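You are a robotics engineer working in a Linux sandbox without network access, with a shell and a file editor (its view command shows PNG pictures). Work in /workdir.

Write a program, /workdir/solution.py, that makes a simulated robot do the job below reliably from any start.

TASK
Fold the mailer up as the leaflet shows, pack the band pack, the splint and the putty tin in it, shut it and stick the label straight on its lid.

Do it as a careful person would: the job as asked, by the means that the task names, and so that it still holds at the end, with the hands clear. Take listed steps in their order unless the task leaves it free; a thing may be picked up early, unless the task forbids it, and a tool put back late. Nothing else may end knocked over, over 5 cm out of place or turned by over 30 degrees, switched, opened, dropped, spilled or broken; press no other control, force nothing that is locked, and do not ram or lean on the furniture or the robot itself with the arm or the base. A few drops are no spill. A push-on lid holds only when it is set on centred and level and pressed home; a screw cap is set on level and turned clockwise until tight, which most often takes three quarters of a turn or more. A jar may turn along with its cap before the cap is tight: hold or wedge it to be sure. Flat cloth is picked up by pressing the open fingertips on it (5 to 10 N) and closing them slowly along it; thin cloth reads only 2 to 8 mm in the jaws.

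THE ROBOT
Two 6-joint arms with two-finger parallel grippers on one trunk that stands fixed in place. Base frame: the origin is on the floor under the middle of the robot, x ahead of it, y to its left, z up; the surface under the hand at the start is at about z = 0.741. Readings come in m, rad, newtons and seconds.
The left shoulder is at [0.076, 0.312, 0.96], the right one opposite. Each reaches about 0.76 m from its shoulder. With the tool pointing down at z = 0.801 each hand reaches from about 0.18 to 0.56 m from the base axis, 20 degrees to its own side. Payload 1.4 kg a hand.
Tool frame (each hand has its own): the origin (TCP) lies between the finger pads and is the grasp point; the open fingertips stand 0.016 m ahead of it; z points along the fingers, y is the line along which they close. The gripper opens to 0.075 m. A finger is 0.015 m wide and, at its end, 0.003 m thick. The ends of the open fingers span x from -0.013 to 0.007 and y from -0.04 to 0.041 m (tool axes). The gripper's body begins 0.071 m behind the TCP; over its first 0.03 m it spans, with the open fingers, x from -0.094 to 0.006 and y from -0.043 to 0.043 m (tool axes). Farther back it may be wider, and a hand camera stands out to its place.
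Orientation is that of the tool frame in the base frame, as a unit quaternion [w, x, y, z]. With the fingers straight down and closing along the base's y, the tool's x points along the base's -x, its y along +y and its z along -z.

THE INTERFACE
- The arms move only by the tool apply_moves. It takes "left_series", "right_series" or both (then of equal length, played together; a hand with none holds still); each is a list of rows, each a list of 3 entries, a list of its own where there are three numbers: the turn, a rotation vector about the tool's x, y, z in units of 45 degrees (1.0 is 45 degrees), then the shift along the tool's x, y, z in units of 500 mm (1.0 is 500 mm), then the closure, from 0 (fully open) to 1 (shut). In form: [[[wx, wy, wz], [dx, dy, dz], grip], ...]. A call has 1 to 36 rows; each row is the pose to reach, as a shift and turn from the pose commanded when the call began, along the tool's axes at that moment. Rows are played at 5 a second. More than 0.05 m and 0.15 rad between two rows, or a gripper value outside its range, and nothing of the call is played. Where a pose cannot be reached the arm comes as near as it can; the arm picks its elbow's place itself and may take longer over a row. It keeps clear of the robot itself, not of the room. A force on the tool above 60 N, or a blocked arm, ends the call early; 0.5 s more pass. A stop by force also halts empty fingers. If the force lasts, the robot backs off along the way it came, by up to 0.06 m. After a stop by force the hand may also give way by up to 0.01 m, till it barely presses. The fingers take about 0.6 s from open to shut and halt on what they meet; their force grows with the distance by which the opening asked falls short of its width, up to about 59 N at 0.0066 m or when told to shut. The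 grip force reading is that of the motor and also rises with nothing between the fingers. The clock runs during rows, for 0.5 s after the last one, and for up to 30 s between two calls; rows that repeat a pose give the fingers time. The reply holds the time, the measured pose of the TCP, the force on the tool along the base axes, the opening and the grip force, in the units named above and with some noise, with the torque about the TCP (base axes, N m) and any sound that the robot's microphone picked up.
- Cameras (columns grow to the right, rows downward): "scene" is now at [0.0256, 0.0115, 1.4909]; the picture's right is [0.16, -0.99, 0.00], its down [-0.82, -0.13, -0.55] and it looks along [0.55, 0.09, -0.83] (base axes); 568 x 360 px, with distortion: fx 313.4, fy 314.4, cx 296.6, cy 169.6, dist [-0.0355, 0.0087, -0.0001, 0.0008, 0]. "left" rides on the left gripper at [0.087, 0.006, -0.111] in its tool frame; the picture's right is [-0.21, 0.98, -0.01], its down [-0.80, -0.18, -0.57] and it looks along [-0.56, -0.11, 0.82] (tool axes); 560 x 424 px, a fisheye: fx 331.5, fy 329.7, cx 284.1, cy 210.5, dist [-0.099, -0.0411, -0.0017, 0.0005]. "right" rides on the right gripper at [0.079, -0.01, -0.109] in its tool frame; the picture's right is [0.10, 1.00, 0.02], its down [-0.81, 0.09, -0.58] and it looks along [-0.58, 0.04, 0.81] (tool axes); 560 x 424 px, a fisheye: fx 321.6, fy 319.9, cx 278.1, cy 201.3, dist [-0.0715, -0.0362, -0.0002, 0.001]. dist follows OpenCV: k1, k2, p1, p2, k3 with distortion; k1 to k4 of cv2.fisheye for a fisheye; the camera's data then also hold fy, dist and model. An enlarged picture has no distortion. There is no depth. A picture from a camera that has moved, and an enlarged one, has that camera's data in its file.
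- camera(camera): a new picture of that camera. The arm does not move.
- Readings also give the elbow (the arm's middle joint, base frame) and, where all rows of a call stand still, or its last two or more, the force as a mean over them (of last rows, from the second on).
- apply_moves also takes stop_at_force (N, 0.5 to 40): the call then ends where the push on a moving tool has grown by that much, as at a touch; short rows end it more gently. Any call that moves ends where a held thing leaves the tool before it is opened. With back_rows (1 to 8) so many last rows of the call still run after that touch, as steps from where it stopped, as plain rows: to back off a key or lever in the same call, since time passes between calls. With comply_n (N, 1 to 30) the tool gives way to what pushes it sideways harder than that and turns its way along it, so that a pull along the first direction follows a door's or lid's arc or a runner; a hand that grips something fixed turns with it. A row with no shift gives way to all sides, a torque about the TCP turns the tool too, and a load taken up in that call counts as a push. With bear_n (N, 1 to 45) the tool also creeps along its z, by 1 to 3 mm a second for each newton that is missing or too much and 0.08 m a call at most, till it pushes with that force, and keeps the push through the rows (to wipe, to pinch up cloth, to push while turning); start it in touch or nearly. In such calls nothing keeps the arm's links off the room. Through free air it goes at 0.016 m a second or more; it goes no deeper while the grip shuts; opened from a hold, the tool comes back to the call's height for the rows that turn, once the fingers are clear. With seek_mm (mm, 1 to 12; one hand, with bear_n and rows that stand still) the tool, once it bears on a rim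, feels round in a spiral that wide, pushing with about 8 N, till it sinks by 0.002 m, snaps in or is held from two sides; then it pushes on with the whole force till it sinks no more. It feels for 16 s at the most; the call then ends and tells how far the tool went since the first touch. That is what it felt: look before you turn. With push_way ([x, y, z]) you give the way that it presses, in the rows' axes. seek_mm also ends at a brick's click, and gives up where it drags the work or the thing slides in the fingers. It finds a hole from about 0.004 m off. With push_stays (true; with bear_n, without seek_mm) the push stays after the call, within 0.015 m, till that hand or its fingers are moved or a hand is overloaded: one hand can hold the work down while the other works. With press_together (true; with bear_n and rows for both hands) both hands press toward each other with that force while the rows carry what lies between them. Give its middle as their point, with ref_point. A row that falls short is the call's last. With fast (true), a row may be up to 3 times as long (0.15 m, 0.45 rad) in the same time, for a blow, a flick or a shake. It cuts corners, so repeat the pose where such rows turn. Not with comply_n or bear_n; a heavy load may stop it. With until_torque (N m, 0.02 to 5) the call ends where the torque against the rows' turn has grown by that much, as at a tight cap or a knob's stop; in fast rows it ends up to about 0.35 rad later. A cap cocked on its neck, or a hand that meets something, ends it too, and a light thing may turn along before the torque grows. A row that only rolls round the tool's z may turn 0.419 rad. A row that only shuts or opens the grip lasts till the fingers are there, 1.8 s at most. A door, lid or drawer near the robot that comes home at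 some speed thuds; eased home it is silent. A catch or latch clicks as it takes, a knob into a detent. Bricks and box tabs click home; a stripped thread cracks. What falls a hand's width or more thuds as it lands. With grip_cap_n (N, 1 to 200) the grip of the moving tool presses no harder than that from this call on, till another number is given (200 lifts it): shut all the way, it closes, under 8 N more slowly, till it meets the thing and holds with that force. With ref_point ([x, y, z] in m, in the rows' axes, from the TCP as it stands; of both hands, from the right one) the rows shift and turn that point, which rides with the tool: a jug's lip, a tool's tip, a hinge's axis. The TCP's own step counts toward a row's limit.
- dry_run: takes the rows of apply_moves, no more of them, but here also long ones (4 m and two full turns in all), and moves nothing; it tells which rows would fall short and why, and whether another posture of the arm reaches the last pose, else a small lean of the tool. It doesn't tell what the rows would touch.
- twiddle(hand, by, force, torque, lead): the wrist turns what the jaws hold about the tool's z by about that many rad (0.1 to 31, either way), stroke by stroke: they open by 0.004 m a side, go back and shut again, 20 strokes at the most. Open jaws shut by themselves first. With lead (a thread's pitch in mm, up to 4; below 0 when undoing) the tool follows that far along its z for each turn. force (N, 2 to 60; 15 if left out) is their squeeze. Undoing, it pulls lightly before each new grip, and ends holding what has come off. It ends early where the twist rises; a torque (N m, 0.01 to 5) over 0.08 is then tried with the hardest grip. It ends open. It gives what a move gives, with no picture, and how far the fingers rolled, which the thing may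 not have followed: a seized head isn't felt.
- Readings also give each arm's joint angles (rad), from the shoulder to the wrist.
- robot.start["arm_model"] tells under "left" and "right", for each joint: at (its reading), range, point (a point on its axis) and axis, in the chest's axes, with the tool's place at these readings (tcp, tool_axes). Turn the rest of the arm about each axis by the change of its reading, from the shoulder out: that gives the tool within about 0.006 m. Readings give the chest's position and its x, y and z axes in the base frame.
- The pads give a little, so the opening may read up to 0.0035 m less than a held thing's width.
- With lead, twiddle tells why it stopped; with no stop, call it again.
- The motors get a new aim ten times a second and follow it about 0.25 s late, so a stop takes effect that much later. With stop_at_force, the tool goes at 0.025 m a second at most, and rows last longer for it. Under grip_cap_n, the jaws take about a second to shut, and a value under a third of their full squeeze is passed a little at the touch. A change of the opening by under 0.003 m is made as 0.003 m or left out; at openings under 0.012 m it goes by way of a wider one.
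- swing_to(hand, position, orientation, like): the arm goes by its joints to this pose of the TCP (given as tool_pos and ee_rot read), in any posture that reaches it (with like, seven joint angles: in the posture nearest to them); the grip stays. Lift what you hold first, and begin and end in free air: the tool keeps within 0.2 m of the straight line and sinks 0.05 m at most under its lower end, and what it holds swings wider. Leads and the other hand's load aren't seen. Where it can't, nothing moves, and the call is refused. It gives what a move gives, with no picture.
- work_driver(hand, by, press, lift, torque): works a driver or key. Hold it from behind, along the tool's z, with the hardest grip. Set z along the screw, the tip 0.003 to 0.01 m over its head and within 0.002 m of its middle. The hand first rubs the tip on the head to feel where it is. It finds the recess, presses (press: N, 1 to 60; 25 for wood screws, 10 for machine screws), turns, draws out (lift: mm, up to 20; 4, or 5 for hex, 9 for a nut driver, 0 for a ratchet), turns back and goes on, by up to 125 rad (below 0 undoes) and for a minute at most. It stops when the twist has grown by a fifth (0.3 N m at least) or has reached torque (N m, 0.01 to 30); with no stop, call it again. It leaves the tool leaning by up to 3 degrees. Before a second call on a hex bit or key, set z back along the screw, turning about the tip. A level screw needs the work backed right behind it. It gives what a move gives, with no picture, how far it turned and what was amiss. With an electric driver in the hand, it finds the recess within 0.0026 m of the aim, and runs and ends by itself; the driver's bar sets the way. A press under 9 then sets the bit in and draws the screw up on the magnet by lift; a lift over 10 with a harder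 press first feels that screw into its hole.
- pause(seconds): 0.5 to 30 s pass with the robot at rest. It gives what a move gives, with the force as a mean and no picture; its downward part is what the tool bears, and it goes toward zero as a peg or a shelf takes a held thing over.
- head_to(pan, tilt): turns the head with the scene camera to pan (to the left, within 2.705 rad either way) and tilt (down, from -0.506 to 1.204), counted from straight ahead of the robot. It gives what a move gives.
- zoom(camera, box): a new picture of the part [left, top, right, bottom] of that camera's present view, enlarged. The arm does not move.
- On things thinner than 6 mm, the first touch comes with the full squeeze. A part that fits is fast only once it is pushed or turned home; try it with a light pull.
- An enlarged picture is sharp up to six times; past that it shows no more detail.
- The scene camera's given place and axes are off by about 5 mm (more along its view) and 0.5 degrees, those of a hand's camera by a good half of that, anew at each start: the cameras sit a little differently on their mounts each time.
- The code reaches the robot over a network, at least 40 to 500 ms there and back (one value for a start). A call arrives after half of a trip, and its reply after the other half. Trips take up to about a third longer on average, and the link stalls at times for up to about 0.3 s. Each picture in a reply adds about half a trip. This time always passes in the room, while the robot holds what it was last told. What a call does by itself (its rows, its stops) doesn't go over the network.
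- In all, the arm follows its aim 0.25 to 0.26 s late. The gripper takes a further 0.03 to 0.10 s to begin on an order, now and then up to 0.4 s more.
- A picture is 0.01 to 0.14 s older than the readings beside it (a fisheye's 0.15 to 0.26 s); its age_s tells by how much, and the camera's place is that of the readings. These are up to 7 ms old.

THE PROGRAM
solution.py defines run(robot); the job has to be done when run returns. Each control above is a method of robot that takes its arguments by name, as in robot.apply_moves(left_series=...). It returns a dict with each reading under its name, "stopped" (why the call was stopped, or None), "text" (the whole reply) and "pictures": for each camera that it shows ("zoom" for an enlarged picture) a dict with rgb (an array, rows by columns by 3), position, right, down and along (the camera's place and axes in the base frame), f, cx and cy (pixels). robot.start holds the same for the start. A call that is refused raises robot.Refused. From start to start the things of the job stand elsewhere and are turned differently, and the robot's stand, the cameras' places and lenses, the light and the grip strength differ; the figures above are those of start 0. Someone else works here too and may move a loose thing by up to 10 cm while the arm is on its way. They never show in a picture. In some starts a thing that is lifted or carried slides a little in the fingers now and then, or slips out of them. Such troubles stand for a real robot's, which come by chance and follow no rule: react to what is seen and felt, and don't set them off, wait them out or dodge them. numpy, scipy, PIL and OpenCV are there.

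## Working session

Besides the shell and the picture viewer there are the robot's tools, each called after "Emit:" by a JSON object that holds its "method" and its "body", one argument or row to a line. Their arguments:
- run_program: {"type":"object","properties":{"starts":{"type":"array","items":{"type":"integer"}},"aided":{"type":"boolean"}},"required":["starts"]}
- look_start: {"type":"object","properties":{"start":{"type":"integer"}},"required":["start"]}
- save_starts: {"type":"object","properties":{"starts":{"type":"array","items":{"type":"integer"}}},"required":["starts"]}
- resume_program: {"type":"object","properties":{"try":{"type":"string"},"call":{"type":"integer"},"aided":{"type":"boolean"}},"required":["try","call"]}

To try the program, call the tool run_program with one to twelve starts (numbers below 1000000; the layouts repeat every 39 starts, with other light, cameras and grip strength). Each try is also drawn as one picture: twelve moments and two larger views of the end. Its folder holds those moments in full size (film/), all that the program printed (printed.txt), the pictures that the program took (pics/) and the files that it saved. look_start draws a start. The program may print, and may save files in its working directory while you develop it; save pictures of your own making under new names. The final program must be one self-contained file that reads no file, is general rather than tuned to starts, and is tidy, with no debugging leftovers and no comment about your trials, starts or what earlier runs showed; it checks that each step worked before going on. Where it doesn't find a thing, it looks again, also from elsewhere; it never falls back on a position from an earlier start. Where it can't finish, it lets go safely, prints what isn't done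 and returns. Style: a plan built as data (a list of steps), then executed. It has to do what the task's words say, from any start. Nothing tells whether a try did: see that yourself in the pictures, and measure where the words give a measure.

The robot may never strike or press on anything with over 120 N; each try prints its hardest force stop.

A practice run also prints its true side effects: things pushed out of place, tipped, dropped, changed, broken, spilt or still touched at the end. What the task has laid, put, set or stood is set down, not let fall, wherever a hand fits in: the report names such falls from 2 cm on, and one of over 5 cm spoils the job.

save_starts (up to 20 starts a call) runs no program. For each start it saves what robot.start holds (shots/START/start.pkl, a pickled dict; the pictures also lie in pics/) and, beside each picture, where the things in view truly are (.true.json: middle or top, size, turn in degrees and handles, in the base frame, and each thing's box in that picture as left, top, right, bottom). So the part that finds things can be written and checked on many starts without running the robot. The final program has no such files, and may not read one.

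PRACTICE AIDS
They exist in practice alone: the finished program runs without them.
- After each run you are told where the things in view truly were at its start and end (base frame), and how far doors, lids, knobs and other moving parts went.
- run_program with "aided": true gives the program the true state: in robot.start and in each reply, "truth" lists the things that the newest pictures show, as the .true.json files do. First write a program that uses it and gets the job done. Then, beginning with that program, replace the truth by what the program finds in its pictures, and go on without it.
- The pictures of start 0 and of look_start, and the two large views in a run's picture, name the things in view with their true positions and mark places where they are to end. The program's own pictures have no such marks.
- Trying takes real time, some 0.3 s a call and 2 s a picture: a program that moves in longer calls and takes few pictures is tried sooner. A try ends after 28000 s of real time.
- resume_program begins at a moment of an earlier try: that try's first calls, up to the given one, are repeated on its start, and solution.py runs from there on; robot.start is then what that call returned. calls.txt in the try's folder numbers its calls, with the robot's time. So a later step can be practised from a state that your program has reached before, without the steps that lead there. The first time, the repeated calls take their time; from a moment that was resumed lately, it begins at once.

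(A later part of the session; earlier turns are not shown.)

```bash
cd /workdir && cat src/motion.py
```

```text
# ---------------------------------------------------------------- keeping clear

FULL_OPENING = 75 * MM


def arm_balls(hand, q):
    """Balls that cover an arm from its upper arm to its wrist: centres and radii."""
    _, points, lines = forward(hand, q)
    shoulder, elbow, knuckle, wrist = (points[..., j, :] for j in (1, 2, 3, 4))
    crook = elbow + 0.055 * unit(np.cross(knuckle - elbow, lines[..., 2, :]))
    centres = [wrist, wrist - 0.045 * lines[..., 4, :], knuckle]
    centres += [knuckle + (crook - knuckle) * s for s in (0.25, 0.5, 0.75, 1)] + [elbow, (shoulder + 2 * elbow) / 3]
    return np.stack(centres, -2), np.array([40, 45, 48, 42, 42, 45, 50, 58, 52]) * MM


def gripper_balls(T, closure):
    half = (1 - closure) * FULL_OPENING / 2 / MM
    balls = [(-44, 0, -115, 40), (86, 0, -122, 20), (50, 0, -122, 12), (15, 0, -122, 12)]
    for s in (-1, 1):
        balls += [(x, s * max(20, half + 10), -70, 33) for x in (-15, -72)]
        balls += [(-20, s * half, -32, 28), (-3, s * half, 2, 14)]
    balls = np.array(balls) * MM
    return apply(T, balls[:, :3]), balls[:, 3]


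def whole_arm(hand, T, closure):
    """Balls for an arm and its gripper at one or more poses, in one list."""
    T = np.reshape(T, (-1, 4, 4))
    (a, ra), (b, rb) = arm_balls(hand, solve_arm(hand, T)[0]), gripper_balls(T, closure)
    return np.concatenate([a, b], 1).reshape(-1, 3), np.tile(np.concatenate([ra, rb]), len(T))


def from_gripper(x, y, z, closure):
    """Roughly how far points in the tool's frame are from the gripper, all in mm."""
    half = (1 - closure) * FULL_OPENING / 2 / MM
    out, ahead, wide = np.abs(y) - half, z - 16, np.abs(x + 44) - 51
    finger = np.maximum.reduce([-out, out - 27, 0.94 * (out - 2.5) + 0.35 * ahead, wide, ahead, -66 - z,
                                0.79 * ahead - 0.61 * (x + 7)])
    plate = np.maximum.reduce([wide, np.abs(y) - 43, np.abs(z + 76) - 14])
    motor = np.maximum(np.sqrt((x + 47) ** 2 + y ** 2) - 34, np.abs(z + 120) - 35)
    camera = np.sqrt((x - np.clip(x, -20, 86)) ** 2 + y ** 2 + (z + 122) ** 2) - np.clip(x / 4, 8, 20)
    return np.minimum.reduce([finger, plate, motor, camera]), np.sqrt(x ** 2 + out ** 2 + ahead ** 2)


def nearest(centres, radii, points, reach=0.0):
    """For each set of balls, its least distance from points (or from balls with the radii in reach)."""
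    flat, points = centres.reshape(-1, 3).astype(np.float32), points.astype(np.float32)
    squares = (flat ** 2).sum(1)[:, None] - 2 * flat @ points.T + (points ** 2).sum(1)
    least = (np.sqrt(np.maximum(squares, 0)) - np.float32(reach)).min(1)
    return (least.reshape(centres.shape[:2]) - radii).min(1)


class Room:
    """What one arm has to keep clear of: the table, points of things, the other arm and the robot's trunk."""

    def __init__(self, hand, table, points, other):
        self.hand, self.table, self.points, self.other = hand, table, points, other

    def clearance(self, T, closure, touching=False):
        """The least gap at each pose. A touching tool is forgiven what is close to its fingertips."""
        q, _ = solve_arm(self.hand, T)
        (arm, arm_radii), (tool, tool_radii) = arm_balls(self.hand, q), gripper_balls(T, closure)
        half = (1 - closure) * FULL_OPENING / 2 / MM
        corners = [(x, s * y, z) for x in (7, -95) for s in (-1, 1) for y, z in ((half + 27, -50), (43, -66))]
        corners += [(104, 0, -118), (90, 0, -104)] + ([] if touching else [(0, -half, 17), (0, half, 17)])
        gaps = np.minimum(apply(T, np.array(corners) * MM)[..., 2].min(1), (arm[..., 2] - arm_radii).min(1))
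        gaps -= self.table + CARD
        for centre, limit in ((apply(T, [-0.044, 0, -0.085]), 0.232), (arm[:, 0], 0.188), (tool[:, 1], 0.16)):
            gaps = np.minimum(gaps, np.maximum(centre[:, 0] - limit, centre[:, 2] - 0.79 - limit))
        gaps = np.minimum(gaps, nearest(np.concatenate([arm, tool], 1), np.concatenate([arm_radii, tool_radii]),
                                        *self.other))
        left = np.flatnonzero(gaps > -0.02) if len(self.points) else []
        for first in range(0, len(left), 100):
            some = left[first:first + 100]
            back = inverse(T[some]).astype(np.float32) / np.float32(MM)
            x, y, z = np.moveaxis(back[:, :3, :3] @ self.points.T.astype(np.float32) + back[:, :3, 3:], 1, 0)
            away, from_tips = from_gripper(x, y, z, closure)
            if touching:
                away += np.maximum(0, 16 - 0.3 * from_tips)
            gaps[some] = np.minimum.reduce([gaps[some], away.min(1) * MM,
                                            nearest(arm[some, :6], arm_radii[:6], self.points)])
        return gaps

    def route(self, start, goal, closure, random):
        """Joint vectors of a free way between two poses."""
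        ends = np.array([start, goal])
        end_joints, end_gaps = solve_arm(self.hand, ends)[0], self.clearance(ends, closure)
        weights = np.array([0.4, 0.4, 0.3, 0.2, 0.2, 0.12])

        def free(a, b):
            q = np.linspace(a, b, 3 + int(np.linalg.norm((b - a) * weights) / 0.012))
            off_ends = np.linalg.norm((q[:, None] - end_joints) * weights, axis=2)
            wanted = np.minimum(0.015, (end_gaps - 0.002 + 0.08 * off_ends).min(1))
            return np.all(self.clearance(forward(self.hand, q)[0], closure) >= wanted)

        if free(*end_joints):
            return end_joints
        for count, spread in ((60, 0.05), (200, 0.09)):
            shares = np.clip(random.uniform(-0.5, 1.5, (count, 1)), 0, 1)
            T = forward(self.hand, end_joints[0] + shares * (end_joints[1] - end_joints[0]))[0]
            T[:, :3, 3] += (random.normal(0, 0.5, (count, 3)) + random.uniform(0, 2.5, (count, 1)) * EZ
                            - random.uniform(0, 1.5, (count, 1)) * T[:, :3, 2]) * spread
            T[:, :3, :3] = T[:, :3, :3] @ rot(random.normal(0, 2 * spread, (count, 3)))
            q, room = solve_arm(self.hand, T)
            nodes = np.vstack([end_joints, q[(room > 0.05) & (self.clearance(T, closure) > 0.016)]])
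            lengths = np.linalg.norm((nodes[:, None] - nodes) * weights, axis=2) + 0.01
            lengths[0, 1] = lengths[1, 0] = 0
            tried = set()
            for _ in range(150):
                before = dijkstra(lengths, indices=1, return_predecessors=True)[1]
                if before[0] < 0:
                    break
                way = [0]
                while way[-1] != 1:
                    way.append(before[way[-1]])
                for a, b in zip(way, way[1:]):
                    if (a, b) not in tried and not free(nodes[a], nodes[b]):
                        lengths[a, b] = lengths[b, a] = 0
                        for node in {a, b} - {0, 1}:
                            lengths[node] *= 1.15
                            lengths[:, node] *= 1.15
                        break
                    tried.add((a, b))
                else:
                    return nodes[way]
        raise Trouble(f"the {self.hand} hand has no free way")


def _turns():
    """Tool orientations spread over all that point down or sideways."""
    turns = []
    for tilt, count in ((0, 1), (12, 8), (24, 12), (35, 16), (45, 24), (54, 24), (66, 24), (78, 24), (90, 24)):
        for lean in np.arange(count) * 2 * math.pi / count:
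            tip_over = rot(tilt * DEG * np.array([math.cos(lean), math.sin(lean), 0]))
            turns += [tip_over @ rot(EZ * heading * DEG) @ axes(-EZ, EX) for heading in range(0, 360, 15)]
    return np.array(turns)


TURNS = _turns()


@dataclass
class Stop:
    """A station of a stroke: the tool poses that would do there, in the work's frame, and what each costs."""

    poses: np.ndarray
    costs: np.ndarray
    angles: dict = field(default_factory=dict)  # the mailer's creases by then
    force: tuple = (0, 0, 0)  # to push with
    without: tuple = ()  # what may be brushed
    closure: float = 1.0
    speed: float = 0.07  # of the way to it
    grasps: np.ndarray = None  # for each pose, the tool's turn on what it holds


def closure_for(opening):
    return 1 - opening * MM / FULL_OPENING


def touch(point, normal=None, like=None, finger=None, turns=TURNS, **more):
    """A stop with the fingertips at a point (mm), lying on a surface with this normal.

    like gives each orientation a cost. Of open fingers, the one that lies toward finger is meant.
    """
    costs = like(turns) if like else np.zeros(len(turns))
    turns, costs = turns[np.isfinite(costs)], costs[np.isfinite(costs)]
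    place, thickness = np.asarray(point) * MM - turns @ TIP, 2.5 * MM
    if finger is not None:
        thickness /= 2
        half = (1 - more["closure"]) * FULL_OPENING / 2 + thickness
        place -= turns[:, :, 1] * (half * np.sign(turns[:, :, 1] @ finger))[:, None]
    if normal is not None:
        place += np.outer(np.abs(normal @ turns) @ [8 * MM, thickness, 0], normal)
    return Stop(pose(turns, place), costs, **more)


def near(axis, way, degrees, either=False):
    """A liking for orientations with a tool axis (0, 1, 2) along a way, or either way; none beyond so many degrees."""
    def cost(turns):
        cosine = turns[:, :, axis] @ unit(way)
        off = np.arccos(np.clip(np.abs(cosine) if either else cosine, -1, 1)) / (degrees * DEG)
        return np.where(off < 1, off ** 2, np.inf)
    return cost


def both(*likings):
    return lambda turns: sum(liking(turns) for liking in likings)


def plan_stroke(frame, stops, rooms):
    """A pose for each stop, such that the arm stays in reach, keeps clear and turns little; with their cost."""
    trail, total, last, last_grasps = [], None, None, None
    for stop, room in zip(stops, rooms):
        T = frame @ stop.poses
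        q, reach = solve_arm(room.hand, T)
        cost = stop.costs + 0.1 * q[:, 4] ** 4
        if np.any(stop.force):
            pushed = pushing(room.hand, T, frame[:3, :3] @ stop.force)
            reach = np.minimum(reach, solve_arm(room.hand, pushed)[1])
            cost += (gap(T, pushed)[0] / 0.12) ** 2
        cost += np.where(reach > 0.04, (np.maximum(0, 0.3 - reach) / 0.2) ** 2, np.inf)
        kept = np.flatnonzero(np.isfinite(cost))
        before = np.zeros(len(kept), int)
        if last is not None and len(kept):
            cosine = (T[kept, :3, :3].reshape(-1, 9) @ last.reshape(-1, 9).T - 1) / 2
            ways = np.where(cosine > math.cos(42 * DEG), 8 * (1 - cosine) + total, np.inf)
            if stop.grasps is not None and last_grasps is not None:
                ways += np.abs(stop.grasps[kept, None] - last_grasps) * (1e3 if stop.closure == 1 else 1)
            cost[kept] += ways.min(1)
            before, kept = ways.argmin(1)[np.isfinite(cost[kept])], kept[np.isfinite(cost[kept])]
        gaps = room.clearance(T[kept], stop.closure, touching=True) if len(kept) else np.zeros(0)
        cost = cost[kept] + (np.maximum(0, 0.014 - gaps) / 0.006) ** 2
        best = [k for k in np.argsort(cost)[:500] if gaps[k] > 0]
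        if not best:
            lack = "no room" if len(kept) else "no reach"
            raise Trouble(f"the {room.hand} hand has {lack} at stop {len(trail)} of its stroke")
        total, chosen = cost[best], kept[best]
        last, last_grasps = T[chosen, :3, :3], None if stop.grasps is None else stop.grasps[chosen]
        trail.append((T[chosen], before[best]))
    poses, k = [], 0
    for T, before in reversed(trail):
        poses.append(T[k])
        k = before[k]
    return np.array(poses[::-1]), float(total[0])


# ---------------------------------------------------------------- moving

class Arm:
    """One arm: what it was told, what it reads, and how its true pose differs from the read one."""

    # wrist zeros, turn and shift of the base, sag of four joints, play of two, turn and shift of the camera
    USUAL = np.array([0] * 9 + [0.0005, 0.0002, 0.0005, 0.0003, 0.0025, 0.0015] + [0] * 6, float)
    SPREAD = np.array([0.04] * 3 + [0.008] * 3 + [0.007] * 3 + [0.0003, 0.0003, 0.002, 0.001, 0.0015, 0.001]
                      + [0.005] * 3 + [0.003] * 3)

    def __init__(self, hand, start):
        self.hand = hand
        self.errors = self.USUAL.copy()
        self.update(start)
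        self.closure = float(np.clip(1 - self.opening / FULL_OPENING, 0, 1))
        self.told = self.read
        self.mount = inverse(self.read) @ View(start["pictures"][hand]).given

    def update(self, reply):
        self.read = read_pose(reply, self.hand)
        self.opening = reply[self.hand + "_opening"]
        self.force = np.array(reply[self.hand + "_contact_force"])

    @staticmethod
    def _bend(torques, errors):
        bend = np.zeros_like(torques)
        bend[..., 3:] += errors[:3]
        bend[..., 1:5] += errors[9:13] * torques[..., 1:5]
        bend[..., 3:5] += errors[13:15] * np.tanh(torques[..., 3:5] / 0.1)
        return bend

    def _base(self, errors):
        return pose(None, errors[6:9]) @ about(ARM_BASE[self.hand], errors[3:6])

    def true_at(self, q, torques, errors):
        return self._base(errors) @ forward(self.hand, q + self._bend(torques, errors))[0]

    def to_true(self, read):
        q = solve_arm(self.hand, read)[0]
        return self.true_at(q, gravity_torques(self.hand, q), self.errors)

    def to_read(self, true):
        q = solve_arm(self.hand, inverse(self._base(self.errors)) @ true)[0]
        q = q - self._bend(gravity_torques(self.hand, q), self.errors)
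        return forward(self.hand, np.clip(q, JOINT_LOW + 0.01, JOINT_HIGH - 0.01))[0]

    def camera_mount(self, errors=None):
        errors = self.errors if errors is None else errors
        return self.mount @ pose(rot(errors[15:18]), errors[18:21])

    @property
    def at(self):
        return self.to_true(self.read)

    @property
    def aim(self):
        return self.to_true(self.told)


class Rig:
    """The robot, moved by true poses of its tools."""

    def __init__(self, robot):
        self.robot = robot
        self.arms = {hand: Arm(hand, robot.start) for hand in HANDS}
        self.reply = robot.start
        self.heard = ""

    def note(self, reply):
        self.reply = reply
        self.heard += reply["text"]
        for arm in self.arms.values():
            arm.update(reply)
        return reply

    def wait(self, seconds=0.5):
        self.note(self.robot.pause(seconds=seconds))

    def swing(self, hand, read):
        """Goes by the joints to a pose as it is read; this also makes the commanded pose known again."""
        self.note(self.robot.swing_to(hand=hand, position=read[:3, 3].tolist(), orientation=quaternion(read),
                                      like=reading_from_joints(hand, solve_arm(hand, read)[0])))
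        self.arms[hand].told = read

    def move(self, paths, speed=0.1, spin=0.62, **options):
        """Plays paths of equal length together: {hand: [pose or (pose, closure), ...]}."""
        rows = {hand: [] for hand in paths}
        last = {hand: (self.arms[hand].aim, self.arms[hand].closure) for hand in paths}
        for goals, pace in zip(zip(*paths.values()), np.broadcast_to(speed, len(next(iter(paths.values()))))):
            goals = {hand: goal if isinstance(goal, tuple) else (goal, last[hand][1])
                     for hand, goal in zip(paths, goals)}
            gaps = np.array([gap(last[hand][0], goals[hand][0]) for hand in paths])
            count = max(1, math.ceil(5 * np.max(gaps / [pace, spin]) - 0.05))
            shares = np.arange(1, count + 1) / count
            for hand in paths:
                (A, a), (B, b) = last[hand], goals[hand]
                rows[hand] += zip(self.arms[hand].to_read(blend(A, B, shares)), a + (b - a) * shares)
            last = goals
        return self.play(rows, **options)

    def follow(self, hand, joints, closure):
        """Goes through joint vectors as briskly as rows allow."""
        q = np.vstack([np.linspace(a, b, 200) for a, b in zip(joints, joints[1:])])
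        T = forward(hand, q)[0]
        shifts, turns = gap(T[:-1], T[1:])
        rows = np.cumsum(np.maximum(shifts / 0.04, turns / 0.125))
        count = max(1, math.ceil(rows[-1]))
        chosen = np.searchsorted(rows, rows[-1] * np.arange(1, count + 1) / count - 1e-9) + 1
        return self.play({hand: [(read, closure) for read in self.arms[hand].to_read(T[chosen])]})

    def play(self, rows, **options):
        """Plays rows of read poses and closures; tells whether all were played to the full."""
        total = len(next(iter(rows.values())))
        size = math.ceil(total / math.ceil(total / 36))
        for first in range(0, total, size):
            series = {}
            for hand, steps in rows.items():
                back = inverse(self.arms[hand].told)
                series[hand + "_series"] = [
                    [(rotvec((back @ T)[:3, :3]) / (45 * DEG)).tolist(), ((back @ T)[:3, 3] / 0.5).tolist(),
                     float(np.clip(closure, 0, 1))] for T, closure in steps[first:first + size]]
            reply = self.note(self.robot.apply_moves(**series, **options))
            for hand, steps in rows.items():
                self.arms[hand].told, self.arms[hand].closure = steps[first:first + size][-1]
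            astray = [hand for hand in rows if reply["stopped"] or f"{hand} hand out of reach" in reply["text"]]
            for hand in astray:
                try:
                    self.swing(hand, self.arms[hand].read)
                except self.robot.Refused:
                    self.arms[hand].told = self.arms[hand].read
            if astray:
                return False
        return True

    def grip(self, hand, closure, **options):
        return self.play({hand: [(self.arms[hand].told, closure)] * 2}, **options)
```

```bash
cd /workdir && cat src/work.py src/fold.py exp/dev.py exp/e12.py tools/fake.py; cut -c1-300 exp/stored.py
```

```text
# ---------------------------------------------------------------- working on the mailer

def box_points(T, size, step=0.02):
    """Points on the sides and top of a box that stands on the origin of T."""
    grid = np.stack(np.meshgrid(*[np.linspace(-0.5, 0.5, 2 + int(s / step)) for s in size]), -1).reshape(-1, 3)
    grid = grid[(np.abs(grid).max(1) == 0.5) & (grid[:, 2] > -0.5)]
    return apply(T, (grid + [0, 0, 0.5]) * size)


class Bench:
    """The robot together with what is known of the things on the table."""

    def __init__(self, rig):
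        self.rig, self.arms = rig, rig.arms
        self.mailer = None
        self.angles = {}
        self.things = {}
        self.random = np.random.default_rng(0)

    def room(self, hand, angles=None, without=(), other=None):
        """The room for a hand, with the other arm where it is, or at the given poses."""
        points = [apply(self.mailer, raised_points({**self.angles, **(angles or {})}, without))]
        points += [cloud for name, cloud in self.things.items() if name not in without]
        arm = self.arms[OTHER[hand]]
        balls = whole_arm(arm.hand, arm.at, arm.closure) if other is None else whole_arm(arm.hand, other, 1.0)
        return Room(hand, self.mailer[2, 3], np.vstack(points), balls)

    def plan(self, hand, stops, other=None):
        rooms = (self.room(hand, stop.angles, stop.without, other) for stop in stops)
        return plan_stroke(self.mailer, stops, rooms)[0]

    def travel(self, hand, goal, closure=1.0):
        """Takes a hand through free air to a pose."""
        arm = self.arms[hand]
        joints = self.room(hand).route(arm.aim, goal, min(closure, arm.closure), self.random)
        if not self.rig.follow(hand, joints, closure):
            raise Trouble(f"the {hand} hand was stopped on its way")

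    def pushed(self, hand, stops, poses):
        return [(pushing(hand, T, self.mailer[:3, :3] @ stop.force), stop.closure) for stop, T in zip(stops, poses)]

    def stroke(self, hand, stops, poses, spin=0.62):
        return self.rig.move({hand: self.pushed(hand, stops, poses)}, [stop.speed for stop in stops], spin)

    def tip(self, hand):
        """Where the fingertips are in the mailer's frame, in mm."""
        return apply(inverse(self.mailer) @ self.arms[hand].at, TIP) / MM

    def hold(self, hand, spot, stops=(), poses=None, force=(0, 0, -20), like=None):
        """Pins the mailer down at a spot with shut fingertips, clear of the other hand's coming stroke."""
        room = self.room(hand, other=poses)
        room.points = np.vstack([room.points] + [apply(self.mailer, raised_points({**self.angles, **stop.angles}))
                                                 for stop in stops])
        room.points = room.points[np.unique((room.points / 0.01).round(), axis=0, return_index=True)[1]]
        stop = touch((*spot, 3), EZ, like or near(2, (-0.3 * SIDE[hand], 0.2, -1), 60), force=force)
        T = plan_stroke(self.mailer, [stop], [room])[0][0]
        self.travel(hand, pose(None, 0.02 * EZ) @ T)
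        self.rig.move({hand: [T, pushing(hand, T, -5 * EZ)] + self.pushed(hand, [stop], [T])}, [0.07, 0.1, 0.2])

    def let_go(self, hand, rise=0.02):
        T = self.arms[hand].at
        self.rig.move({hand: [T, pose(None, rise * EZ) @ T]}, 0.2)


def on_panel(name, x, y, angles, off=0, **more):
    """A stop with the fingertips on a panel's outside, at a place of the flat blank (mm), or so far off it."""
    place = folded(angles)[name]
    return touch(apply(place, np.array([x, y, -off]) * MM) / MM, -place[:3, 2], angles=angles, **more)


def astride(name, x, y, angles, bends, ways, **more):
    """A stop with a finger on each face of a panel and the tips at a place of the flat blank (mm).

    bends: what the panel's own crease may be; ways: where the tool may point, in degrees from the blank's x.
    """
    ways = np.asarray(ways, float) * DEG
    turns = np.array([axes(z, s * np.cross(EZ, z)) for s in (1, -1) for z in rot(np.outer(ways, EZ)) @ EX])
    flat = pose(turns, np.array([x, y, 1.5]) * MM - turns @ TIP)
    poses = np.vstack([folded({**angles, name: bend})[name] @ flat for bend in bends])
    costs = np.repeat(((np.array(bends) - np.mean(bends)) / 40) ** 2, len(flat))
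    return Stop(poses, costs, angles, grasps=np.tile(np.concatenate([ways, ways + 10]), len(bends)),
                **{"without": (name,), **more})


# ---------------------------------------------------------------- folding

FLAPS = tuple(PANELS)[1:]
SCOOP = closure_for(36)
FORK = closure_for(4.5)


def prising(hinge, out, radius, top=48):
    """Stops that raise a flat flap: a finger lands beside its edge, pushes on it and takes it up by friction."""
    hinge, crease = np.array([*hinge, 0.0]), np.cross(out, EZ)

    def stop(angle, reach, push=0.0, up=0.0, height=0.0, lean=14, speed=0.08):
        upright = rot(-crease * lean * DEG)
        return touch(hinge + rot(crease * angle * DEG) @ out * reach + EZ * height, EZ,
                     both(near(1, upright @ out, 11, True), near(2, -upright @ EZ, 30)), out, closure=SCOOP,
                     force=up * EZ - push * rot(crease * 0.6 * angle * DEG) @ out, without=FLAPS, speed=speed)

    beside = radius + 6.5
    return ([stop(0, beside, height=18), stop(0, beside), stop(0, beside, 0, -3), stop(0, beside, 0, -1),
             stop(0, radius - 3, 0, -1), stop(0, radius - 1, 9, -2), stop(0, radius - 1, 9, 0, speed=0.02)]
            + [stop(a, radius, 9, min(2, a / 5), speed=0.008 + a / 2500) for a in np.linspace(0, top, 6)[1:]]
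            + [stop(top - 10, radius + 2), stop(top - 20, radius + 14, lean=24)])


def scooping(hinge, out, radius, top=45):
    """Stops that slip the lower finger under a flap that stands a little off the table, and raise the flap."""
    hinge, crease = np.array([*hinge, 0.0]), np.cross(out, EZ)
    upright = rot(-crease * 50 * DEG)
    like = both(near(1, upright @ out, 14, True), near(2, -upright @ EZ, 35))
    return [touch(hinge + rot(crease * angle * DEG) @ out * reach + 2 * EZ, EZ, like, out, closure=SCOOP,
                  without=FLAPS, speed=0.05)
            for angle, reach in ((20, radius + 16), (0, radius + 10), (0, radius - 14), (top / 2, radius - 20))]


def wall_turning(hand, wall, over):
    """Stops that turn the front or back wall over by its ear, which lies between the fingers as in a fork."""
    s, t = SIDE[hand], 1 if wall == "back" else -1
    ways = [90 + s * (90 + t * slant) for slant in range(-30, 80, 10)]

    def stop(angle, x=128, y=92, closure=FORK):
        bend = 45 * math.cos(angle * DEG)
        bends = [b for b in bend + np.arange(-24, 25, 8) if b * (90 - angle) >= 0]
        return astride(f"{hand} {wall} ear", s * x, t * y, {wall: angle}, bends, ways, closure=closure, speed=0.05)

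    return [stop(0, closure=closure_for(14))] + [stop(a) for a in np.linspace(0, over, 11)]

# ---- development helpers
import time
np.set_printoptions(precision=1,suppress=True,linewidth=200)
_LOG=open('log.txt','w')
def log(*a):
    print(*a,file=_LOG);_LOG.flush()
TRUE_NAMES={'front wall':'front','back wall':'back','lid':'lid','tuck flap':'tuck'};SHORT={'front':'F','back':'B','lid':'lid','tuck':'tuck'}
for _s in HANDS:
    for _n,_m,_k in (('front ear','front ear','fe'),('back ear','back ear','be'),('outer wall','outer','o'),('wall top','top','t'),('inner wall','inner','i'),('lid wing','wing','w')):
        TRUE_NAMES[f'{_s} {_n}']=f'{_s} {_m}';SHORT[f'{_s} {_m}']=_s[0].upper()+_k
TRUTH={};TRUE_ANGLES={}
def take_truth(r):
    for t in r.get('truth',[]):
        TRUTH[t['name']]=t
        if 'now' in t and t['name'][7:] in TRUE_NAMES: TRUE_ANGLES[TRUE_NAMES[t['name'][7:]]]=t['now']
KNOWN=('time_s','left_','right_','chest','head pan','left joints','right joints')
_note=Rig.note
def _noted(self,r):
    take_truth(r);e=' ; '.join(l for l in r['text'].split('\n') if l and not l.startswith(KNOWN))
    if e or r['stopped']: log('   >>',f"[{r['time_s']:.0f}s]",r['stopped'] or '',e[:260])
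    return _note(self,r)
Rig.note=_noted
def tstr(r):
    if 'mailer' not in TRUTH: return ''
    t=TRUTH['mailer'];fresh={TRUE_NAMES.get(u['name'][7:]) for u in r.get('truth',[])}
    return f"M{[int(round(v*1000)) for v in t['centre']]} {t['yaw']:.0f} t{t['tilt']} | "+' '.join(sorted(f"{SHORT[n]}{'=' if n in fresh else '~'}{a:.0f}" for n,a in TRUE_ANGLES.items() if abs(a)>0.6))
def true_mailer():
    m=TRUTH['mailer'];z=m['centre'][2]-0.0015
    P,Q=[np.zeros(2)],[m['centre'][:2]];F=folded(TRUE_ANGLES)
    return level(*m['centre'][:2],(m['centre'][2]+sum(m['foot_top_z']))/3-0.0015,m['yaw']*DEG)
def sync(b):
    b.mailer=true_mailer();b.angles=dict(TRUE_ANGLES)
    for n in ('band pack','splint','putty tin'):
        if n in TRUTH: t=TRUTH[n];b.things[n]=box_points(level(*t['centre'][:2],t['foot_top_z'][0],t['yaw']*DEG),t['size'])
    if 'label' in TRUTH and 'feeder' not in b.things:
        t=TRUTH['label'];b.things['feeder']=box_points(level(*t['centre'][:2],b.mailer[2,3],t['yaw']*DEG)@pose(None,[0,0.025,0]),(0.12,0.145,0.078))
def state(b,tag,*hands):
    rig=b.rig;s=f"[{rig.reply['time_s']:.0f}s] {tag}: ";Mi=inverse(b.mailer)
    for h in hands:
        a=rig.arms[h];A=Mi@a.at;C=Mi@a.aim
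        s+=f"{h[0]} tip{apply(A,TIP)*1000} F{Mi[:3,:3]@a.force} o{a.opening*1000:.0f} "
    log(s,tstr(rig.reply))
def show(b,poses):
    Mi=inverse(b.mailer)
    log('   plan',' '.join('z%s x%s'%tuple(''.join('%+d'%round(v*9) for v in (Mi@T)[:3,k]) for k in (2,0))+';' for T in poses))
def stored_bench(robot,st=None):
    take_truth(robot.start)
    if st is None:
        c=TRUTH['mailer']['centre'];st=min({0:(.407,-.007),12:(.45,.119),25:(.447,.078)}.items(),key=lambda kv:math.hypot(kv[1][0]-c[0],kv[1][1]-c[1]))[0]
    if 'left' not in robot.start['pictures'] or 'scene' not in robot.start['pictures']:
        r=robot.pause(seconds=0.5)
        for h in ('left','right','scene'): p=robot.camera(camera=h);take_truth(p);r['pictures'].update(p['pictures'])
        robot.start=r
    rig=Rig(robot)
    for h in HANDS:
        e,m=STORED[f'{st} {h}'];rig.arms[h].errors=np.array(e);rig.arms[h].mount=np.array(m)
        u,_,v=np.linalg.svd(rig.arms[h].mount[:3,:3]);rig.arms[h].mount[:3,:3]=u@v
    rig.sc=View(robot.start['pictures']['scene'])
    b=Bench(rig);sync(b);return b
def shot(b,p=(0,0,30),w=110):
    rig=b.rig;u=rig.sc.project(apply(b.mailer,np.array(p)*MM));u=np.clip(u,[w+1,w*.63+1],[567-w,359-w*.63])
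    r=rig.robot.zoom(camera='scene',box=[int(u[0]-w),int(u[1]-w*.63),int(u[0]+w),int(u[1]+w*.63)]);take_truth(r);return r
FAKE=False
def parts(b,h,ts,P,cuts,tag,shots=(),at=(0,0,30),w=100):
    cuts=[1]+[c for c in cuts if c<len(ts)]+[len(ts)]
    for a,c in zip(cuts,cuts[1:]):
        b.stroke(h,ts[a:c],P[a:c]);state(b,f'{tag} {c} want{ts[c-1].point*1000}',h)
        if c in shots or (c==len(ts) and -1 in shots): shot(b,at,w)
def run(robot):
    b=stored_bench(robot);rig=b.rig;h='left';s=-1
    for wall,t in (('back',1),('front',-1)):
        sync(b)
        ts=prising((s*100,t*87),s*EX,57);n1=len(ts)
        ts+=scooping((s*100,t*87),s*EX,57);n2=len(ts)
        ts+=wall_turning(h,wall,150)
        P=b.plan(h,ts);show(b,P[[0,n1,*range(n2,len(ts),2)]])
        b.hold('right',(20,t*30),ts[:n2],P[:n2],force=(-4,0,-22));state(b,'held','right')
        b.travel(h,P[0],SCOOP);parts(b,h,ts[:n2+2],P[:n2+2],(6,12,n1,n1+3,n2),'prise',(-1,),(-100,t*90,30),60)
        if wall=='back': b.let_go('right');b.hold('right',(195,30),ts,P)
        k=n2+1
        parts(b,h,ts[k:],P[k:],(3,5,7,9),'turn',(5,-1),(-60,t*30,40),90)
        rig.wait(5);state(b,'dwell',h)
        parts(b,h,ts[:k+5:-1],P[:k+5:-1],(),'back')
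        rig.grip(h,closure_for(30));state(b,'open',h)
        rig.move({h:[b.arms[h].aim@pose(None,[0,0,-0.06])]});state(b,'out',h);shot(b)
        b.let_go('right')
        if FAKE: TRUE_ANGLES[wall]=87
"""kinematic stand-in for the robot: catches code errors and planning failures offline"""
import sys,pickle,os,time,numpy as np
os.chdir('/workdir/tmp');sys.path.insert(0,'/workdir')
import solution as S
class Fake:
    class Refused(Exception): pass
    def __init__(s,st):
        s.start=pickle.load(open(f'../shots/{st}/start.pkl','rb'));import json
        T={}
        for c in ['scene','right','left']:
            for t in json.load(open(f'../shots/{st}/pics/000_{c}.true.json'))['things']: T[t['name']]=t
        s.start['truth']=list(T.values());s.T={h:S.read_pose(s.start,h) for h in S.HANDS};s.t=0;s.g={h:0 for h in S.HANDS}
    def reply(s):
        r=dict(s.start);r.update(text='',stopped=None,time_s=s.t,truth=[])
        for h in S.HANDS: r[h+'_tool_pos']=s.T[h][:3,3].tolist();r[h+'_ee_rot']=S.quaternion(s.T[h]);r[h+'_opening']=0.075*(1-s.g[h])
        return r
    def apply_moves(s,**k):
        for h in S.HANDS:
            if h+'_series' in k:
                A=s.T[h];rows=k[h+'_series'];assert len(rows)<=36
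                for w,d,g in rows:
                    B=A@S.pose(S.rot(np.array(w)*45*S.DEG),np.array(d)*0.5);a,b=S.gap(s.T[h],B);assert a<=0.05 and b<=0.15,(a,b);s.T[h]=B;s.g[h]=g
        s.t+=len(rows)*0.2+0.5;return s.reply()
    def pause(s,seconds): s.t+=seconds;return s.reply()
    def zoom(s,**k): return s.reply()
    def camera(s,**k): return s.reply()
S.FAKE=True
t=time.time()
try: S.run(Fake(int(sys.argv[1])))
finally: print(open('log.txt').read()[-int(os.environ.get('N',3000)):],'cpu',time.time()-t)
STORED={'25 left': ([-0.07683, 0.02005, -0.08732, 0.00384, -0.00568, 0.0025, -0.01729, 0.00612, 0.00302, 0.00044, 0.00027, 0.00077, 0.0004, 0.00219, 0.00196, -0.00133, 0.00158, -0.001, 0.00244, 0.00089, -0.00042], [[-0.11269, -0.82956, -0.54694, 0.08338], [0.99331, -0.08008, -0.0832, 0.0118], [0.025
```

View /workdir/start0/pics/000_scene.png

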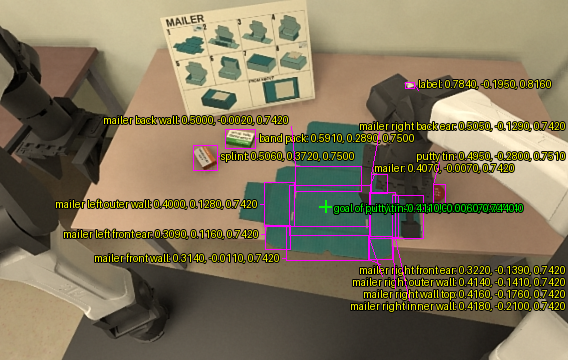

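```bash
cd /workdir && ls tmp runs pics | head -120; cat shots/0/pics/000_scene.true.json | head -c 5000
```

```text
pics:

runs:
003_start25
004_start25
005_start0
005_start12
005_start25
006_start12
007_start12
008_start12
009_start12
010_start12
011_start12
012_start12
013_start12
014_start0
014_start12
015_start12
016_start12
017_start12
018_start12
019_start12
020_start12
021_start12

tmp:
c0.jpg
c12.jpg
c25.jpg
cal.pkl
log.txt
m.jpg
m2.jpg
poses.npy
rect.png
{"time_s": 0.0, "things": [{"name": "mailer", "centre": [0.407, -0.007, 0.742], "size": [0.206, 0.123, 0.003], "yaw": -87.0, "tilt": 0, "foot_top_z": [0.741, 0.744], "box": [289, 185, 370, 235]}, {"name": "band pack", "centre": [0.591, 0.289, 0.75], "size": [0.079, 0.046, 0.018], "yaw": 86.0, "tilt": 0, "foot_top_z": [0.741, 0.758], "box": [225, 129, 255, 148]}, {"name": "mailer inside", "top": [0.411, -0.006, 0.744], "size": [0.162, 0.096], "yaw": -87.0}, {"name": "splint", "centre": [0.506, 0.372, 0.75], "size": [0.069, 0.041, 0.019], "yaw": -136.0, "tilt": 0, "foot_top_z": [0.741, 0.76], "box": [193, 145, 217, 170]}, {"name": "putty tin", "centre": [0.495, -0.28, 0.751], "size": [0.052, 0.052, 0.019], "yaw": 84.0, "tilt": 0, "foot_top_z": [0.741, 0.76], "box": [433, 184, 445, 203]}, {"name": "label", "centre": [0.784, -0.195, 0.816], "size": [0.11, 0.092, 0.0], "yaw": -46.0, "tilt": 0, "foot_top_z": [0.815, 0.817], "box": [405, 82, 414, 88]}, {"name": "mailer right front ear", "centre": [0.322, -0.139, 0.742], "handles": [[0.327, -0.16, 0.742]], "moves": "turns", "axis": [-1.0, -0.05, 0.0], "pivot": [0.319, -0.111, 0.742], "now": -0.0, "shut_open": [90.0, 0.0], "box": [368, 236, 392, 259]}, {"name": "mailer front wall", "centre": [0.314, -0.011, 0.742], "moves": "turns", "axis": [-0.05, 1.0, 0.0], "pivot":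 [0.346, -0.01, 0.742], "now": 0.0, "shut_open": [90.0, 0.0], "box": [286, 226, 369, 260]}, {"name": "mailer right outer wall", "centre": [0.414, -0.141, 0.742], "moves": "turns", "axis": [-1.0, -0.05, 0.0], "pivot": [0.412, -0.11, 0.742], "now": 0.0, "shut_open": [90.0, 0.0], "box": [369, 192, 395, 238]}, {"name": "mailer right wall top", "centre": [0.416, -0.176, 0.742], "moves": "turns", "axis": [-1.0, -0.05, 0.0], "pivot": [0.416, -0.173, 0.742], "now": 0.0, "shut_open": [90.0, 0.0], "box": [392, 195, 398, 237]}, {"name": "mailer right inner wall", "centre": [0.418, -0.21, 0.742], "handles": [[0.419, -0.234, 0.742]], "moves": "turns", "axis": [-1.0, -0.05, 0.0], "pivot": [0.416, -0.179, 0.742], "now": 0.0, "shut_open": [90.0, 0.0], "box": [395, 195, 423, 238]}, {"name": "mailer right back ear", "centre": [0.505, -0.129, 0.742], "handles": [[0.502, -0.151, 0.742]], "moves": "turns", "axis": [-1.0, -0.05, 0.0], "pivot": [0.506, -0.101, 0.742], "now": 0.0, "shut_open": [90.0, 0.0], "box": [371, 174, 387, 193]}, {"name": "mailer back wall", "centre": [0.5, -0.002, 0.742], "moves": "turns", "axis": [0.05, -1.0, 0.0], "pivot": [0.468, -0.003, 0.742], "now": -0.0, "shut_open": [90.0, 0.0], "box": [295, 166, 361, 191]}, {"name": "mailer left front ear", "centre": [0.309, 0.116, 0.742], "handles": [[0.311, 0.138, 0.742]], "moves": "turns", "axis": [1.0, 0.05, 0.0], "pivot": [0.308, 0.088, 0.742], "now": -0.0, "shut_open": [90.0, 0.0], "box": [265, 225, 290, 249]}, {"name": "mailer left outer wall", "centre": [0.4, 0.128, 0.742], "moves": "turns", "axis": [1.0, 0.05, 0.0], "pivot": [0.402, 0.097, 0.742], "now": 0.0, "shut_open": [90.0, 0.0], "box": [264, 182, 294, 226]}, {"name": "mailer right lid wing", "centre": [0.598, -0.112, 0.742], "handles": [[0.612, -0.134, 0.742]], "moves":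 "turns", "axis": [-1.0, -0.05, 0.0], "pivot": [0.594, -0.089, 0.742], "now": 0.0, "shut_open": [90.0, 0.0]}]}
```

```bash
cd /workdir && sh b.sh e12 && cat > tools/diag.py <<'EOF'
import sys,pickle,os,time,numpy as np,json
os.chdir('/workdir/tmp');sys.path.insert(0,'/workdir')
from solution import *
import solution as S
src=open('/workdir/tools/fake.py').read().split("S.FAKE=True")[0]
exec(src)
b=stored_bench(Fake(int(sys.argv[1])))
h='left'
b.arms['right'].read=b.arms['right'].told=pose(axes(-EZ,-EX),(0.25,-0.45,1.0))
for wall in ('back','front'):
  ts=wall_turning(h,wall,150)
  for st in ts:
    room=b.room(h,st.angles,st.without)
    T=b.mailer@st.poses
    q,r=solve_arm(h,T);g=room.clearance(T,st.closure,True)
    room.points=room.points[:0];g2=room.clearance(T,st.closure,True)
    print(wall,st.angles,len(T),(r>0.04).sum(),((r>0.04)&(g2>0)).sum(),((r>0.04)&(g>0)).sum(),g[r>0.04].max() if (r>0.04).any() else None)
EOF
python3 tools/diag.py 12
```

```text
back {'back': 0} 154 26 23 23 0.07407204980615945
back {'back': np.float64(0.0)} 154 26 23 23 0.07577429756649623
back {'back': np.float64(15.0)} 154 34 30 30 0.03461754694581032
back {'back': np.float64(30.0)} 154 41 30 30 0.03461753576993942
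back {'back': np.float64(45.0)} 154 43 28 22 0.03314431384205818
back {'back': np.float64(60.0)} 132 51 32 16 0.020143875522964594
back {'back': np.float64(75.0)} 110 56 36 9 0.01820419356226921
back {'back': np.float64(90.0)} 154 73 50 13 0.01711619645357132
back {'back': np.float64(105.0)} 110 38 31 12 0.023614315316081047
back {'back': np.float64(120.0)} 132 43 36 18 0.025097833946347237
back {'back': np.float64(135.0)} 154 51 44 26 0.026954777538776398
back {'back': np.float64(150.0)} 154 54 48 35 0.028199007734656334
front {'front': 0} 154 53 45 45 0.07407204980615945
front {'front': np.float64(0.0)} 154 53 45 45 0.07577429756649623
front {'front': np.float64(15.0)} 154 57 48 48 0.0342133492231369
front {'front': np.float64(30.0)} 154 59 47 47 0.02819901704788208
front {'front': np.float64(45.0)} 154 64 51 51 0.027001382783055305
front {'front': np.float64(60.0)} 132 53 40 40 0.025760237127542496
front {'front': np.float64(75.0)} 110 46 33 33 0.025760289281606674
front {'front': np.float64(90.0)} 154 79 50 50 0.025760289281606674
front {'front': np.float64(105.0)} 110 63 38 38 0.03118634596467018
front {'front': np.float64(120.0)} 132 70 49 49 0.03206373006105423
front {'front': np.float64(135.0)} 154 78 60 60 0.033736929297447205
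front {'front': np.float64(150.0)} 154 61 52 52 0.034617528319358826
```

```bash
cd /workdir && python3 - <<'EOF'
s=open('src/work.py').read()
s=s.replace('''    def plan(self, hand, stops, other=None):
        rooms = (self.room(hand, stop.angles, stop.without, other) for stop in stops)
''','''    def plan(self, hand, stops, other=None):
        """Poses for a stroke, with the other arm at the given poses or else out of the way."""
        other = PARKED[OTHER[hand]] if other is None else other
        rooms = (self.room(hand, stop.angles, stop.without, other) for stop in stops)
''')
s=s.replace('''def box_points(''','''PARKED = {hand: pose(axes(-EZ, -EX), (0.27, -0.45 * SIDE[hand], 1.0)) for hand in HANDS}


def box_points(''',1)
open('src/work.py','w').write(s)
EOF
sh b.sh e12 && N=2500 python3 tools/fake.py 12 2>&1 | tail -30
```

```text
 cpu 0.05355358123779297
Traceback (most recent call last):
  File "/workdir/tools/fake.py", line 29, in <module>
    try: S.run(Fake(int(sys.argv[1])))
         ~~~~~^^^^^^^^^^^^^^^^^^^^^^^^
  File "/workdir/solution.py", line 899, in run
    P=b.plan(h,ts);show(b,P[[0,n1,*range(n2,len(ts),2)]])
  File "/workdir/solution.py", line 722, in plan
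    return plan_stroke(self.mailer, stops, rooms)[0]
           ~~~~~~~~~~~^^^^^^^^^^^^^^^^^^^^^^^^^^^
  File "/workdir/solution.py", line 539, in plan_stroke
    raise Trouble(f"the {room.hand} hand has {lack} at stop {len(trail)} of its stroke")
solution.Trouble: the left hand has no room at stop 25 of its stroke
```

```bash
cd /workdir && cat >> tools/diag.py <<'EOF'
    ok=(r>0.04)&(g>0)
    nb=len(T)//22
    if wall=='back':
      for row,rr in zip(ok.reshape(nb,22),(r>0.04).reshape(nb,22)): print('     ',''.join('#' if o else ('x' if p else '.') for o,p in zip(row,rr)))
EOF
python3 tools/diag.py 12 | head -90
```

```text
back {'back': 0} 154 26 23 23 0.07407204980615945
      ...........xxx........
      ...........###........
      ...........####.......
      ...........####.......
      ...........####.......
      ...........####.......
      ...........####.......
back {'back': np.float64(0.0)} 154 26 23 23 0.07577429756649623
      ...........xxx........
      ...........###........
      ...........####.......
      ...........####.......
      ...........####.......
      ...........####.......
      ...........####.......
back {'back': np.float64(15.0)} 154 34 30 30 0.03461754694581032
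      ...........xxx#.......
      ...........x###.......
      ...........#####......
      ...........#####......
      ...........#####......
      ...........#####......
      ...........######.....
back {'back': np.float64(30.0)} 154 41 30 30 0.03461753576993942
      ....x.......xxx.......
      ............xx##......
      ...........xx####.....
      ...........x#####.....
      ...........x######....
      ...........x######....
      ...........#######....
back {'back': np.float64(45.0)} 154 43 28 22 0.03314431384205818
      ...x..................
      ....xxx......xxx#.....
      .......#.....xx##x....
      ............xx###xx...
      ............xx####x...
      ............x#####x...
      ............x######x..
back {'back': np.float64(60.0)} 132 51 32 16 0.020143875522964594
      ....xxxx..............
      ....xxx###....xx#xx...
      ......x###x..xxx#xxx..
      .............xx##xxxx.
      .............xx###xxx.
      .............xx###xxx.
back {'back': np.float64(75.0)} 110 56 36 9 0.01820419356226921
      .....xxx##x.....xxxxxx
      ....xxxx##x....xxxxxxx
      .....xx###x...xxxxxxxx
      ..............xxxxxxxx
      ..............xx##xxxx
back {'back': np.float64(90.0)} 154 73 50 13 0.01711619645357132
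      .........#x.........xx
      .......x##x........xxx
      ......xx##x......xxxxx
      .....xxx##x.....xxxxxx
      ....xxxx##x....xxxxxxx
      ....xxxx##x....xxxxxxx
      ......xx##x....xxxxxxx
back {'back': np.float64(105.0)} 110 38 31 12 0.023614315316081047
      ........##x...........
      .......###x.........xx
      ......x###x........xxx
      .....xxx##x.......xxxx
      .....xxx##x......xxxxx
back {'back': np.float64(120.0)} 132 43 36 18 0.025097833946347237
      .......###x...........
      .......###x...........
      ......####x..........x
      .....xx###x........xxx
      .....xx###x.......xxxx
      .....xxx##x.......xxxx
back {'back': np.float64(135.0)} 154 51 44 26 0.026954777538776398
      ......####x...........
      ......####x...........
      .....#####x...........
      .....#####x..........x
      .....x####x.........xx
      .....xxx##x........xxx
      ....xxxx##x.......xxxx
back {'back': np.float64(150.0)} 154 54 48 35 0.028199007734656334
      .....#####x...........
      ....######x...........
      ....######x...........
      ....######x...........
      ....x#####x..........x
      ....xx####x.........xx
      ....xxx###x........xxx
```

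```bash
cd /workdir && python3 - <<'EOF'
s=open('src/work.py').read()
s=s.replace('''def astride(''','''FINGER_EDGES = np.array([(x, side * (2.5 + 0.37 * back), 16 - back) for back in range(0, 50, 4)
                         for x in (7, -9 - 1.27 * back) for side in (-1, 1)]) * MM


def behind(name, x, y, angles, like, off=0, **more):
    """A stop with shut fingers laid on a panel's outside, their tips over a place of the flat blank (mm)."""
    place, outline = folded(angles)[name], PANELS[name][3]
    costs = like(TURNS)
    turns = place[:3, :3].T @ TURNS[np.isfinite(costs)]
    flat = pose(turns, np.array([x, y, 0]) * MM - turns @ TIP)
    points = apply(flat, FINGER_EDGES)
    over = np.all((points[..., :2] > outline.min(0)[:2]) & (points[..., :2] < outline.max(0)[:2]), -1)
    depth = np.where(over, points[..., 2], 0).max(1)
    flat[:, 2, 3] -= depth + off * MM
    return Stop(place @ flat, costs[np.isfinite(costs)] + (depth / 0.012) ** 2, angles, **more)


def astride(''',1)
open('src/work.py','w').write(s)
s=open('src/fold.py').read()
s=s[:s.index('def wall_turning')]+'''def wall_lifting(hand, top=66):
    """Stops that lift the back wall by its ear, which lies between the fingers as in a fork."""
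    s = SIDE[hand]
    ways = [90 + s * (90 + slant) for slant in range(-30, 80, 10)]

    def stop(angle, closure=FORK):
        return astride(f"{hand} back ear", s * 122, 98, {"back": angle}, range(28, 61, 8), ways, closure=closure,
                       speed=0.05)

    return [stop(0, closure_for(14))] + [stop(a) for a in np.linspace(0, top, 5)]


def wall_ploughing(hand, start, over):
    """Stops that bring shut fingers in under the raised back wall from its side and push it over."""
    s = SIDE[hand]
    like = near(2, (-s, 0, -1), 45)
    brushed = ("back", f"{hand} back ear")
    entry = [touch((s * x, 61.5 + 48, 5), EZ, like, without=brushed) for x in (180, 130, 100)]
    return entry + [behind("back", s * 84, 61.5 + 48, {"back": a}, like, without=brushed, speed=0.05)
                    for a in np.linspace(start + 10, over, 11)]
'''
open('src/fold.py','w').write(s)
s=open('exp/dev.py').read()
s=s.replace("state(b,f'{tag} {c} want{ts[c-1].point*1000}',h)","state(b,f'{tag} {c} want{apply(inverse(b.mailer)@P[c-1],TIP)*1000}',h)")
s=s.replace("if c in shots or (c==len(ts) and -1 in shots): shot(b,at,w)","if c in shots or (c==len(ts) and -1 in shots): log('      ',tstr(shot(b,at,w)))")
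open('exp/dev.py','w').write(s)
EOF
cat > exp/e12.py <<'EOF'
def run(robot):
    b=stored_bench(robot);rig=b.rig;h='left';s=-1;t=1
    ts=prising((s*100,t*87),s*EX,57);n1=len(ts)
    ts+=scooping((s*100,t*92),s*EX,57);n2=len(ts)
    ts+=wall_lifting(h)
    P=b.plan(h,ts);show(b,P[[0,n1,*range(n2,len(ts),2)]])
    b.hold('right',(20,t*30),ts[:n2],P[:n2],force=(-4,0,-22));state(b,'held','right')
    b.travel(h,P[0],SCOOP);parts(b,h,ts[:n2+2],P[:n2+2],(12,n1,n2),'prise',(-1,),(-100,t*90,30),60)
    k=n2+1
    parts(b,h,ts[k:],P[k:],(3,),'turn',(-1,),(-60,t*60,40),90)
    rig.wait(3)
    parts(b,h,ts[:k+1:-1],P[:k+1:-1],(),'back')
    rig.grip(h,closure_for(30))
    rig.move({h:[b.arms[h].aim@pose(None,[0,0,-0.06])]});state(b,'out',h);log(tstr(shot(b)))
    if FAKE: TRUE_ANGLES['back']=27
    b.let_go('right');sync(b)
    ts=wall_ploughing(h,b.angles['back'],150);P=b.plan(h,ts);show(b,P)
    b.hold('right',(200,0),ts,P,force=(0,0,-28));state(b,'held','right')
    b.travel(h,P[0]);parts(b,h,ts,P,(4,6,8,10,12),'plough',(4,8,-1),(-60,60,40),90)
    rig.wait(5);state(b,'dwell',h)
    parts(b,h,ts[:6:-1],P[:6:-1],(),'back')
    rig.move({h:[b.arms[h].aim@pose(None,[0,0,-0.09])]});state(b,'out',h);log(tstr(shot(b)))
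    b.let_go('right')
EOF
sh b.sh e12 && N=3500 python3 tools/fake.py 12 2>&1 | tail -40 | cut -c1-330
```

```text
   plan z+2+0-9 x+0-9+0; z+6+2-6 x+1-9-2; z+6+2-6 x+1-9-1; z+5+3-6 x+1-8-4; z+5+4-6 x-1-7-6;
[4s] held: r tip[ 72.7 -62.9 -97.4] F[ 0.1 -0.6  0.3] o0  M[450, 119, 736] -84 t0 | 
[12s] prise 12 want[-119.3   87.    46.6]: l tip[-74.7  83.8  47.6] F[0.7 0.  0.4] o36  M[450, 119, 736] -84 t0 | 
[14s] prise 14 want[-145.1   87.    41.7]: l tip[-145.1   87.3   41.6] F[0.7 0.  0.4] o36  M[450, 119, 736] -84 t0 | 
[17s] prise 18 want[-122.3   90.    33.9]: l tip[-122.3   90.    33.9] F[0.7 0.  0.4] o36  M[450, 119, 736] -84 t0 | 
[18s] prise 20 want[-115.8   98.    16.8]: l tip[-115.8   98.    16.8] F[0.7 0.  0.4] o5  M[450, 119, 736] -84 t0 | 
       M[450, 119, 736] -84 t0 | 
[19s] turn 3 want[-113.5   82.7   35.9]: l tip[-113.5   82.7   35.9] F[0.7 0.  0.4] o5  M[450, 119, 736] -84 t0 | 
[21s] turn 5 want[-113.5   60.5   41.9]: l tip[-113.5   60.5   41.9] F[0.7 0.  0.4] o5  M[450, 119, 736] -84 t0 | 
       M[450, 119, 736] -84 t0 | 
[25s] back 3 want[-113.5   82.7   35.9]: l tip[-113.5   82.7   35.9] F[0.7 0.  0.4] o5  M[450, 119, 736] -84 t0 | 
[27s] out: l tip[-150.5   56.9   75.6] F[0.7 0.  0.4] o30  M[450, 119, 736] -84 t0 | 
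M[450, 119, 736] -84 t0 | 
   plan z+6+2-6 x+2-9+0; z+6+2-6 x+2-9+0; z+6+4-5 x+4-8+0; z+8+2-4 x+2-9+0; z+7+4-4 x+4-8+0; z+9+2-2 x+2-9+0; z+9+2-2 x+2-9+0; z+9+2-2 x+2-9+0; z+8+0-4 x+1-9+2; z+8+0-4 x+1-9+2; z+7+0-5 x+1-9+2; z+6+0-6 x+2-9+2; z+6+0-6 x+2-9+2; z+6+0-6 x+2-9+2;
[31s] held: r tip[238.2 -41.2 -83. ] F[ 0.1 -0.6  0.3] o0  M[450, 119, 736] -84 t0 | B~27
[35s] plough 4 want[-84.  114.8  10.5]: l tip[-84.  114.9  10.5] F[0.7 0.  0.4] o0  M[450, 119, 736] -84 t0 | B~27
       M[450, 119, 736] -84 t0 | B~27
[37s] plough 6 want[-84.  102.2  33.2]: l tip[-84.  102.2  33.3] F[0.7 0.  0.4] o0  M[450, 119, 736] -84 t0 | B~27
[38s] plough 8 want[-84.   83.4  46.9]: l tip[-84.   83.4  47. ] F[0.7 0.  0.4] o0  M[450, 119, 736] -84 t0 | B~27
       M[450, 119, 736] -84 t0 | B~27
[40s] plough 10 want[-84.   59.4  50.6]: l tip[-84.   59.5  50.6] F[0.7 0.  0.4] o0  M[450, 119, 736] -84 t0 | B~27
[41s] plough 12 want[-84.   38.9  44.7]: l tip[-84.   39.2  44.6] F[0.7 0.  0.4] o0  M[450, 119, 736] -84 t0 | B~27
[42s] plough 14 want[-84.   22.9  30.6]: l tip[-84.   23.1  30.6] F[0.7 0.  0.4] o0  M[450, 119, 736] -84 t0 | B~27
       M[450, 119, 736] -84 t0 | B~27
[47s] dwell: l tip[-84.   23.1  30.6] F[0.7 0.  0.4] o0  M[450, 119, 736] -84 t0 | B~27
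[50s] back 7 want[-84.   83.4  46.9]: l tip[-84.   83.4  47. ] F[0.7 0.  0.4] o0  M[450, 119, 736] -84 t0 | B~27
[52s] out: l tip[-169.    60.6   65.7] F[0.7 0.  0.4] o0  M[450, 119, 736] -84 t0 | B~27
M[450, 119, 736] -84 t0 | B~27
 cpu 0.5046749114990234
```

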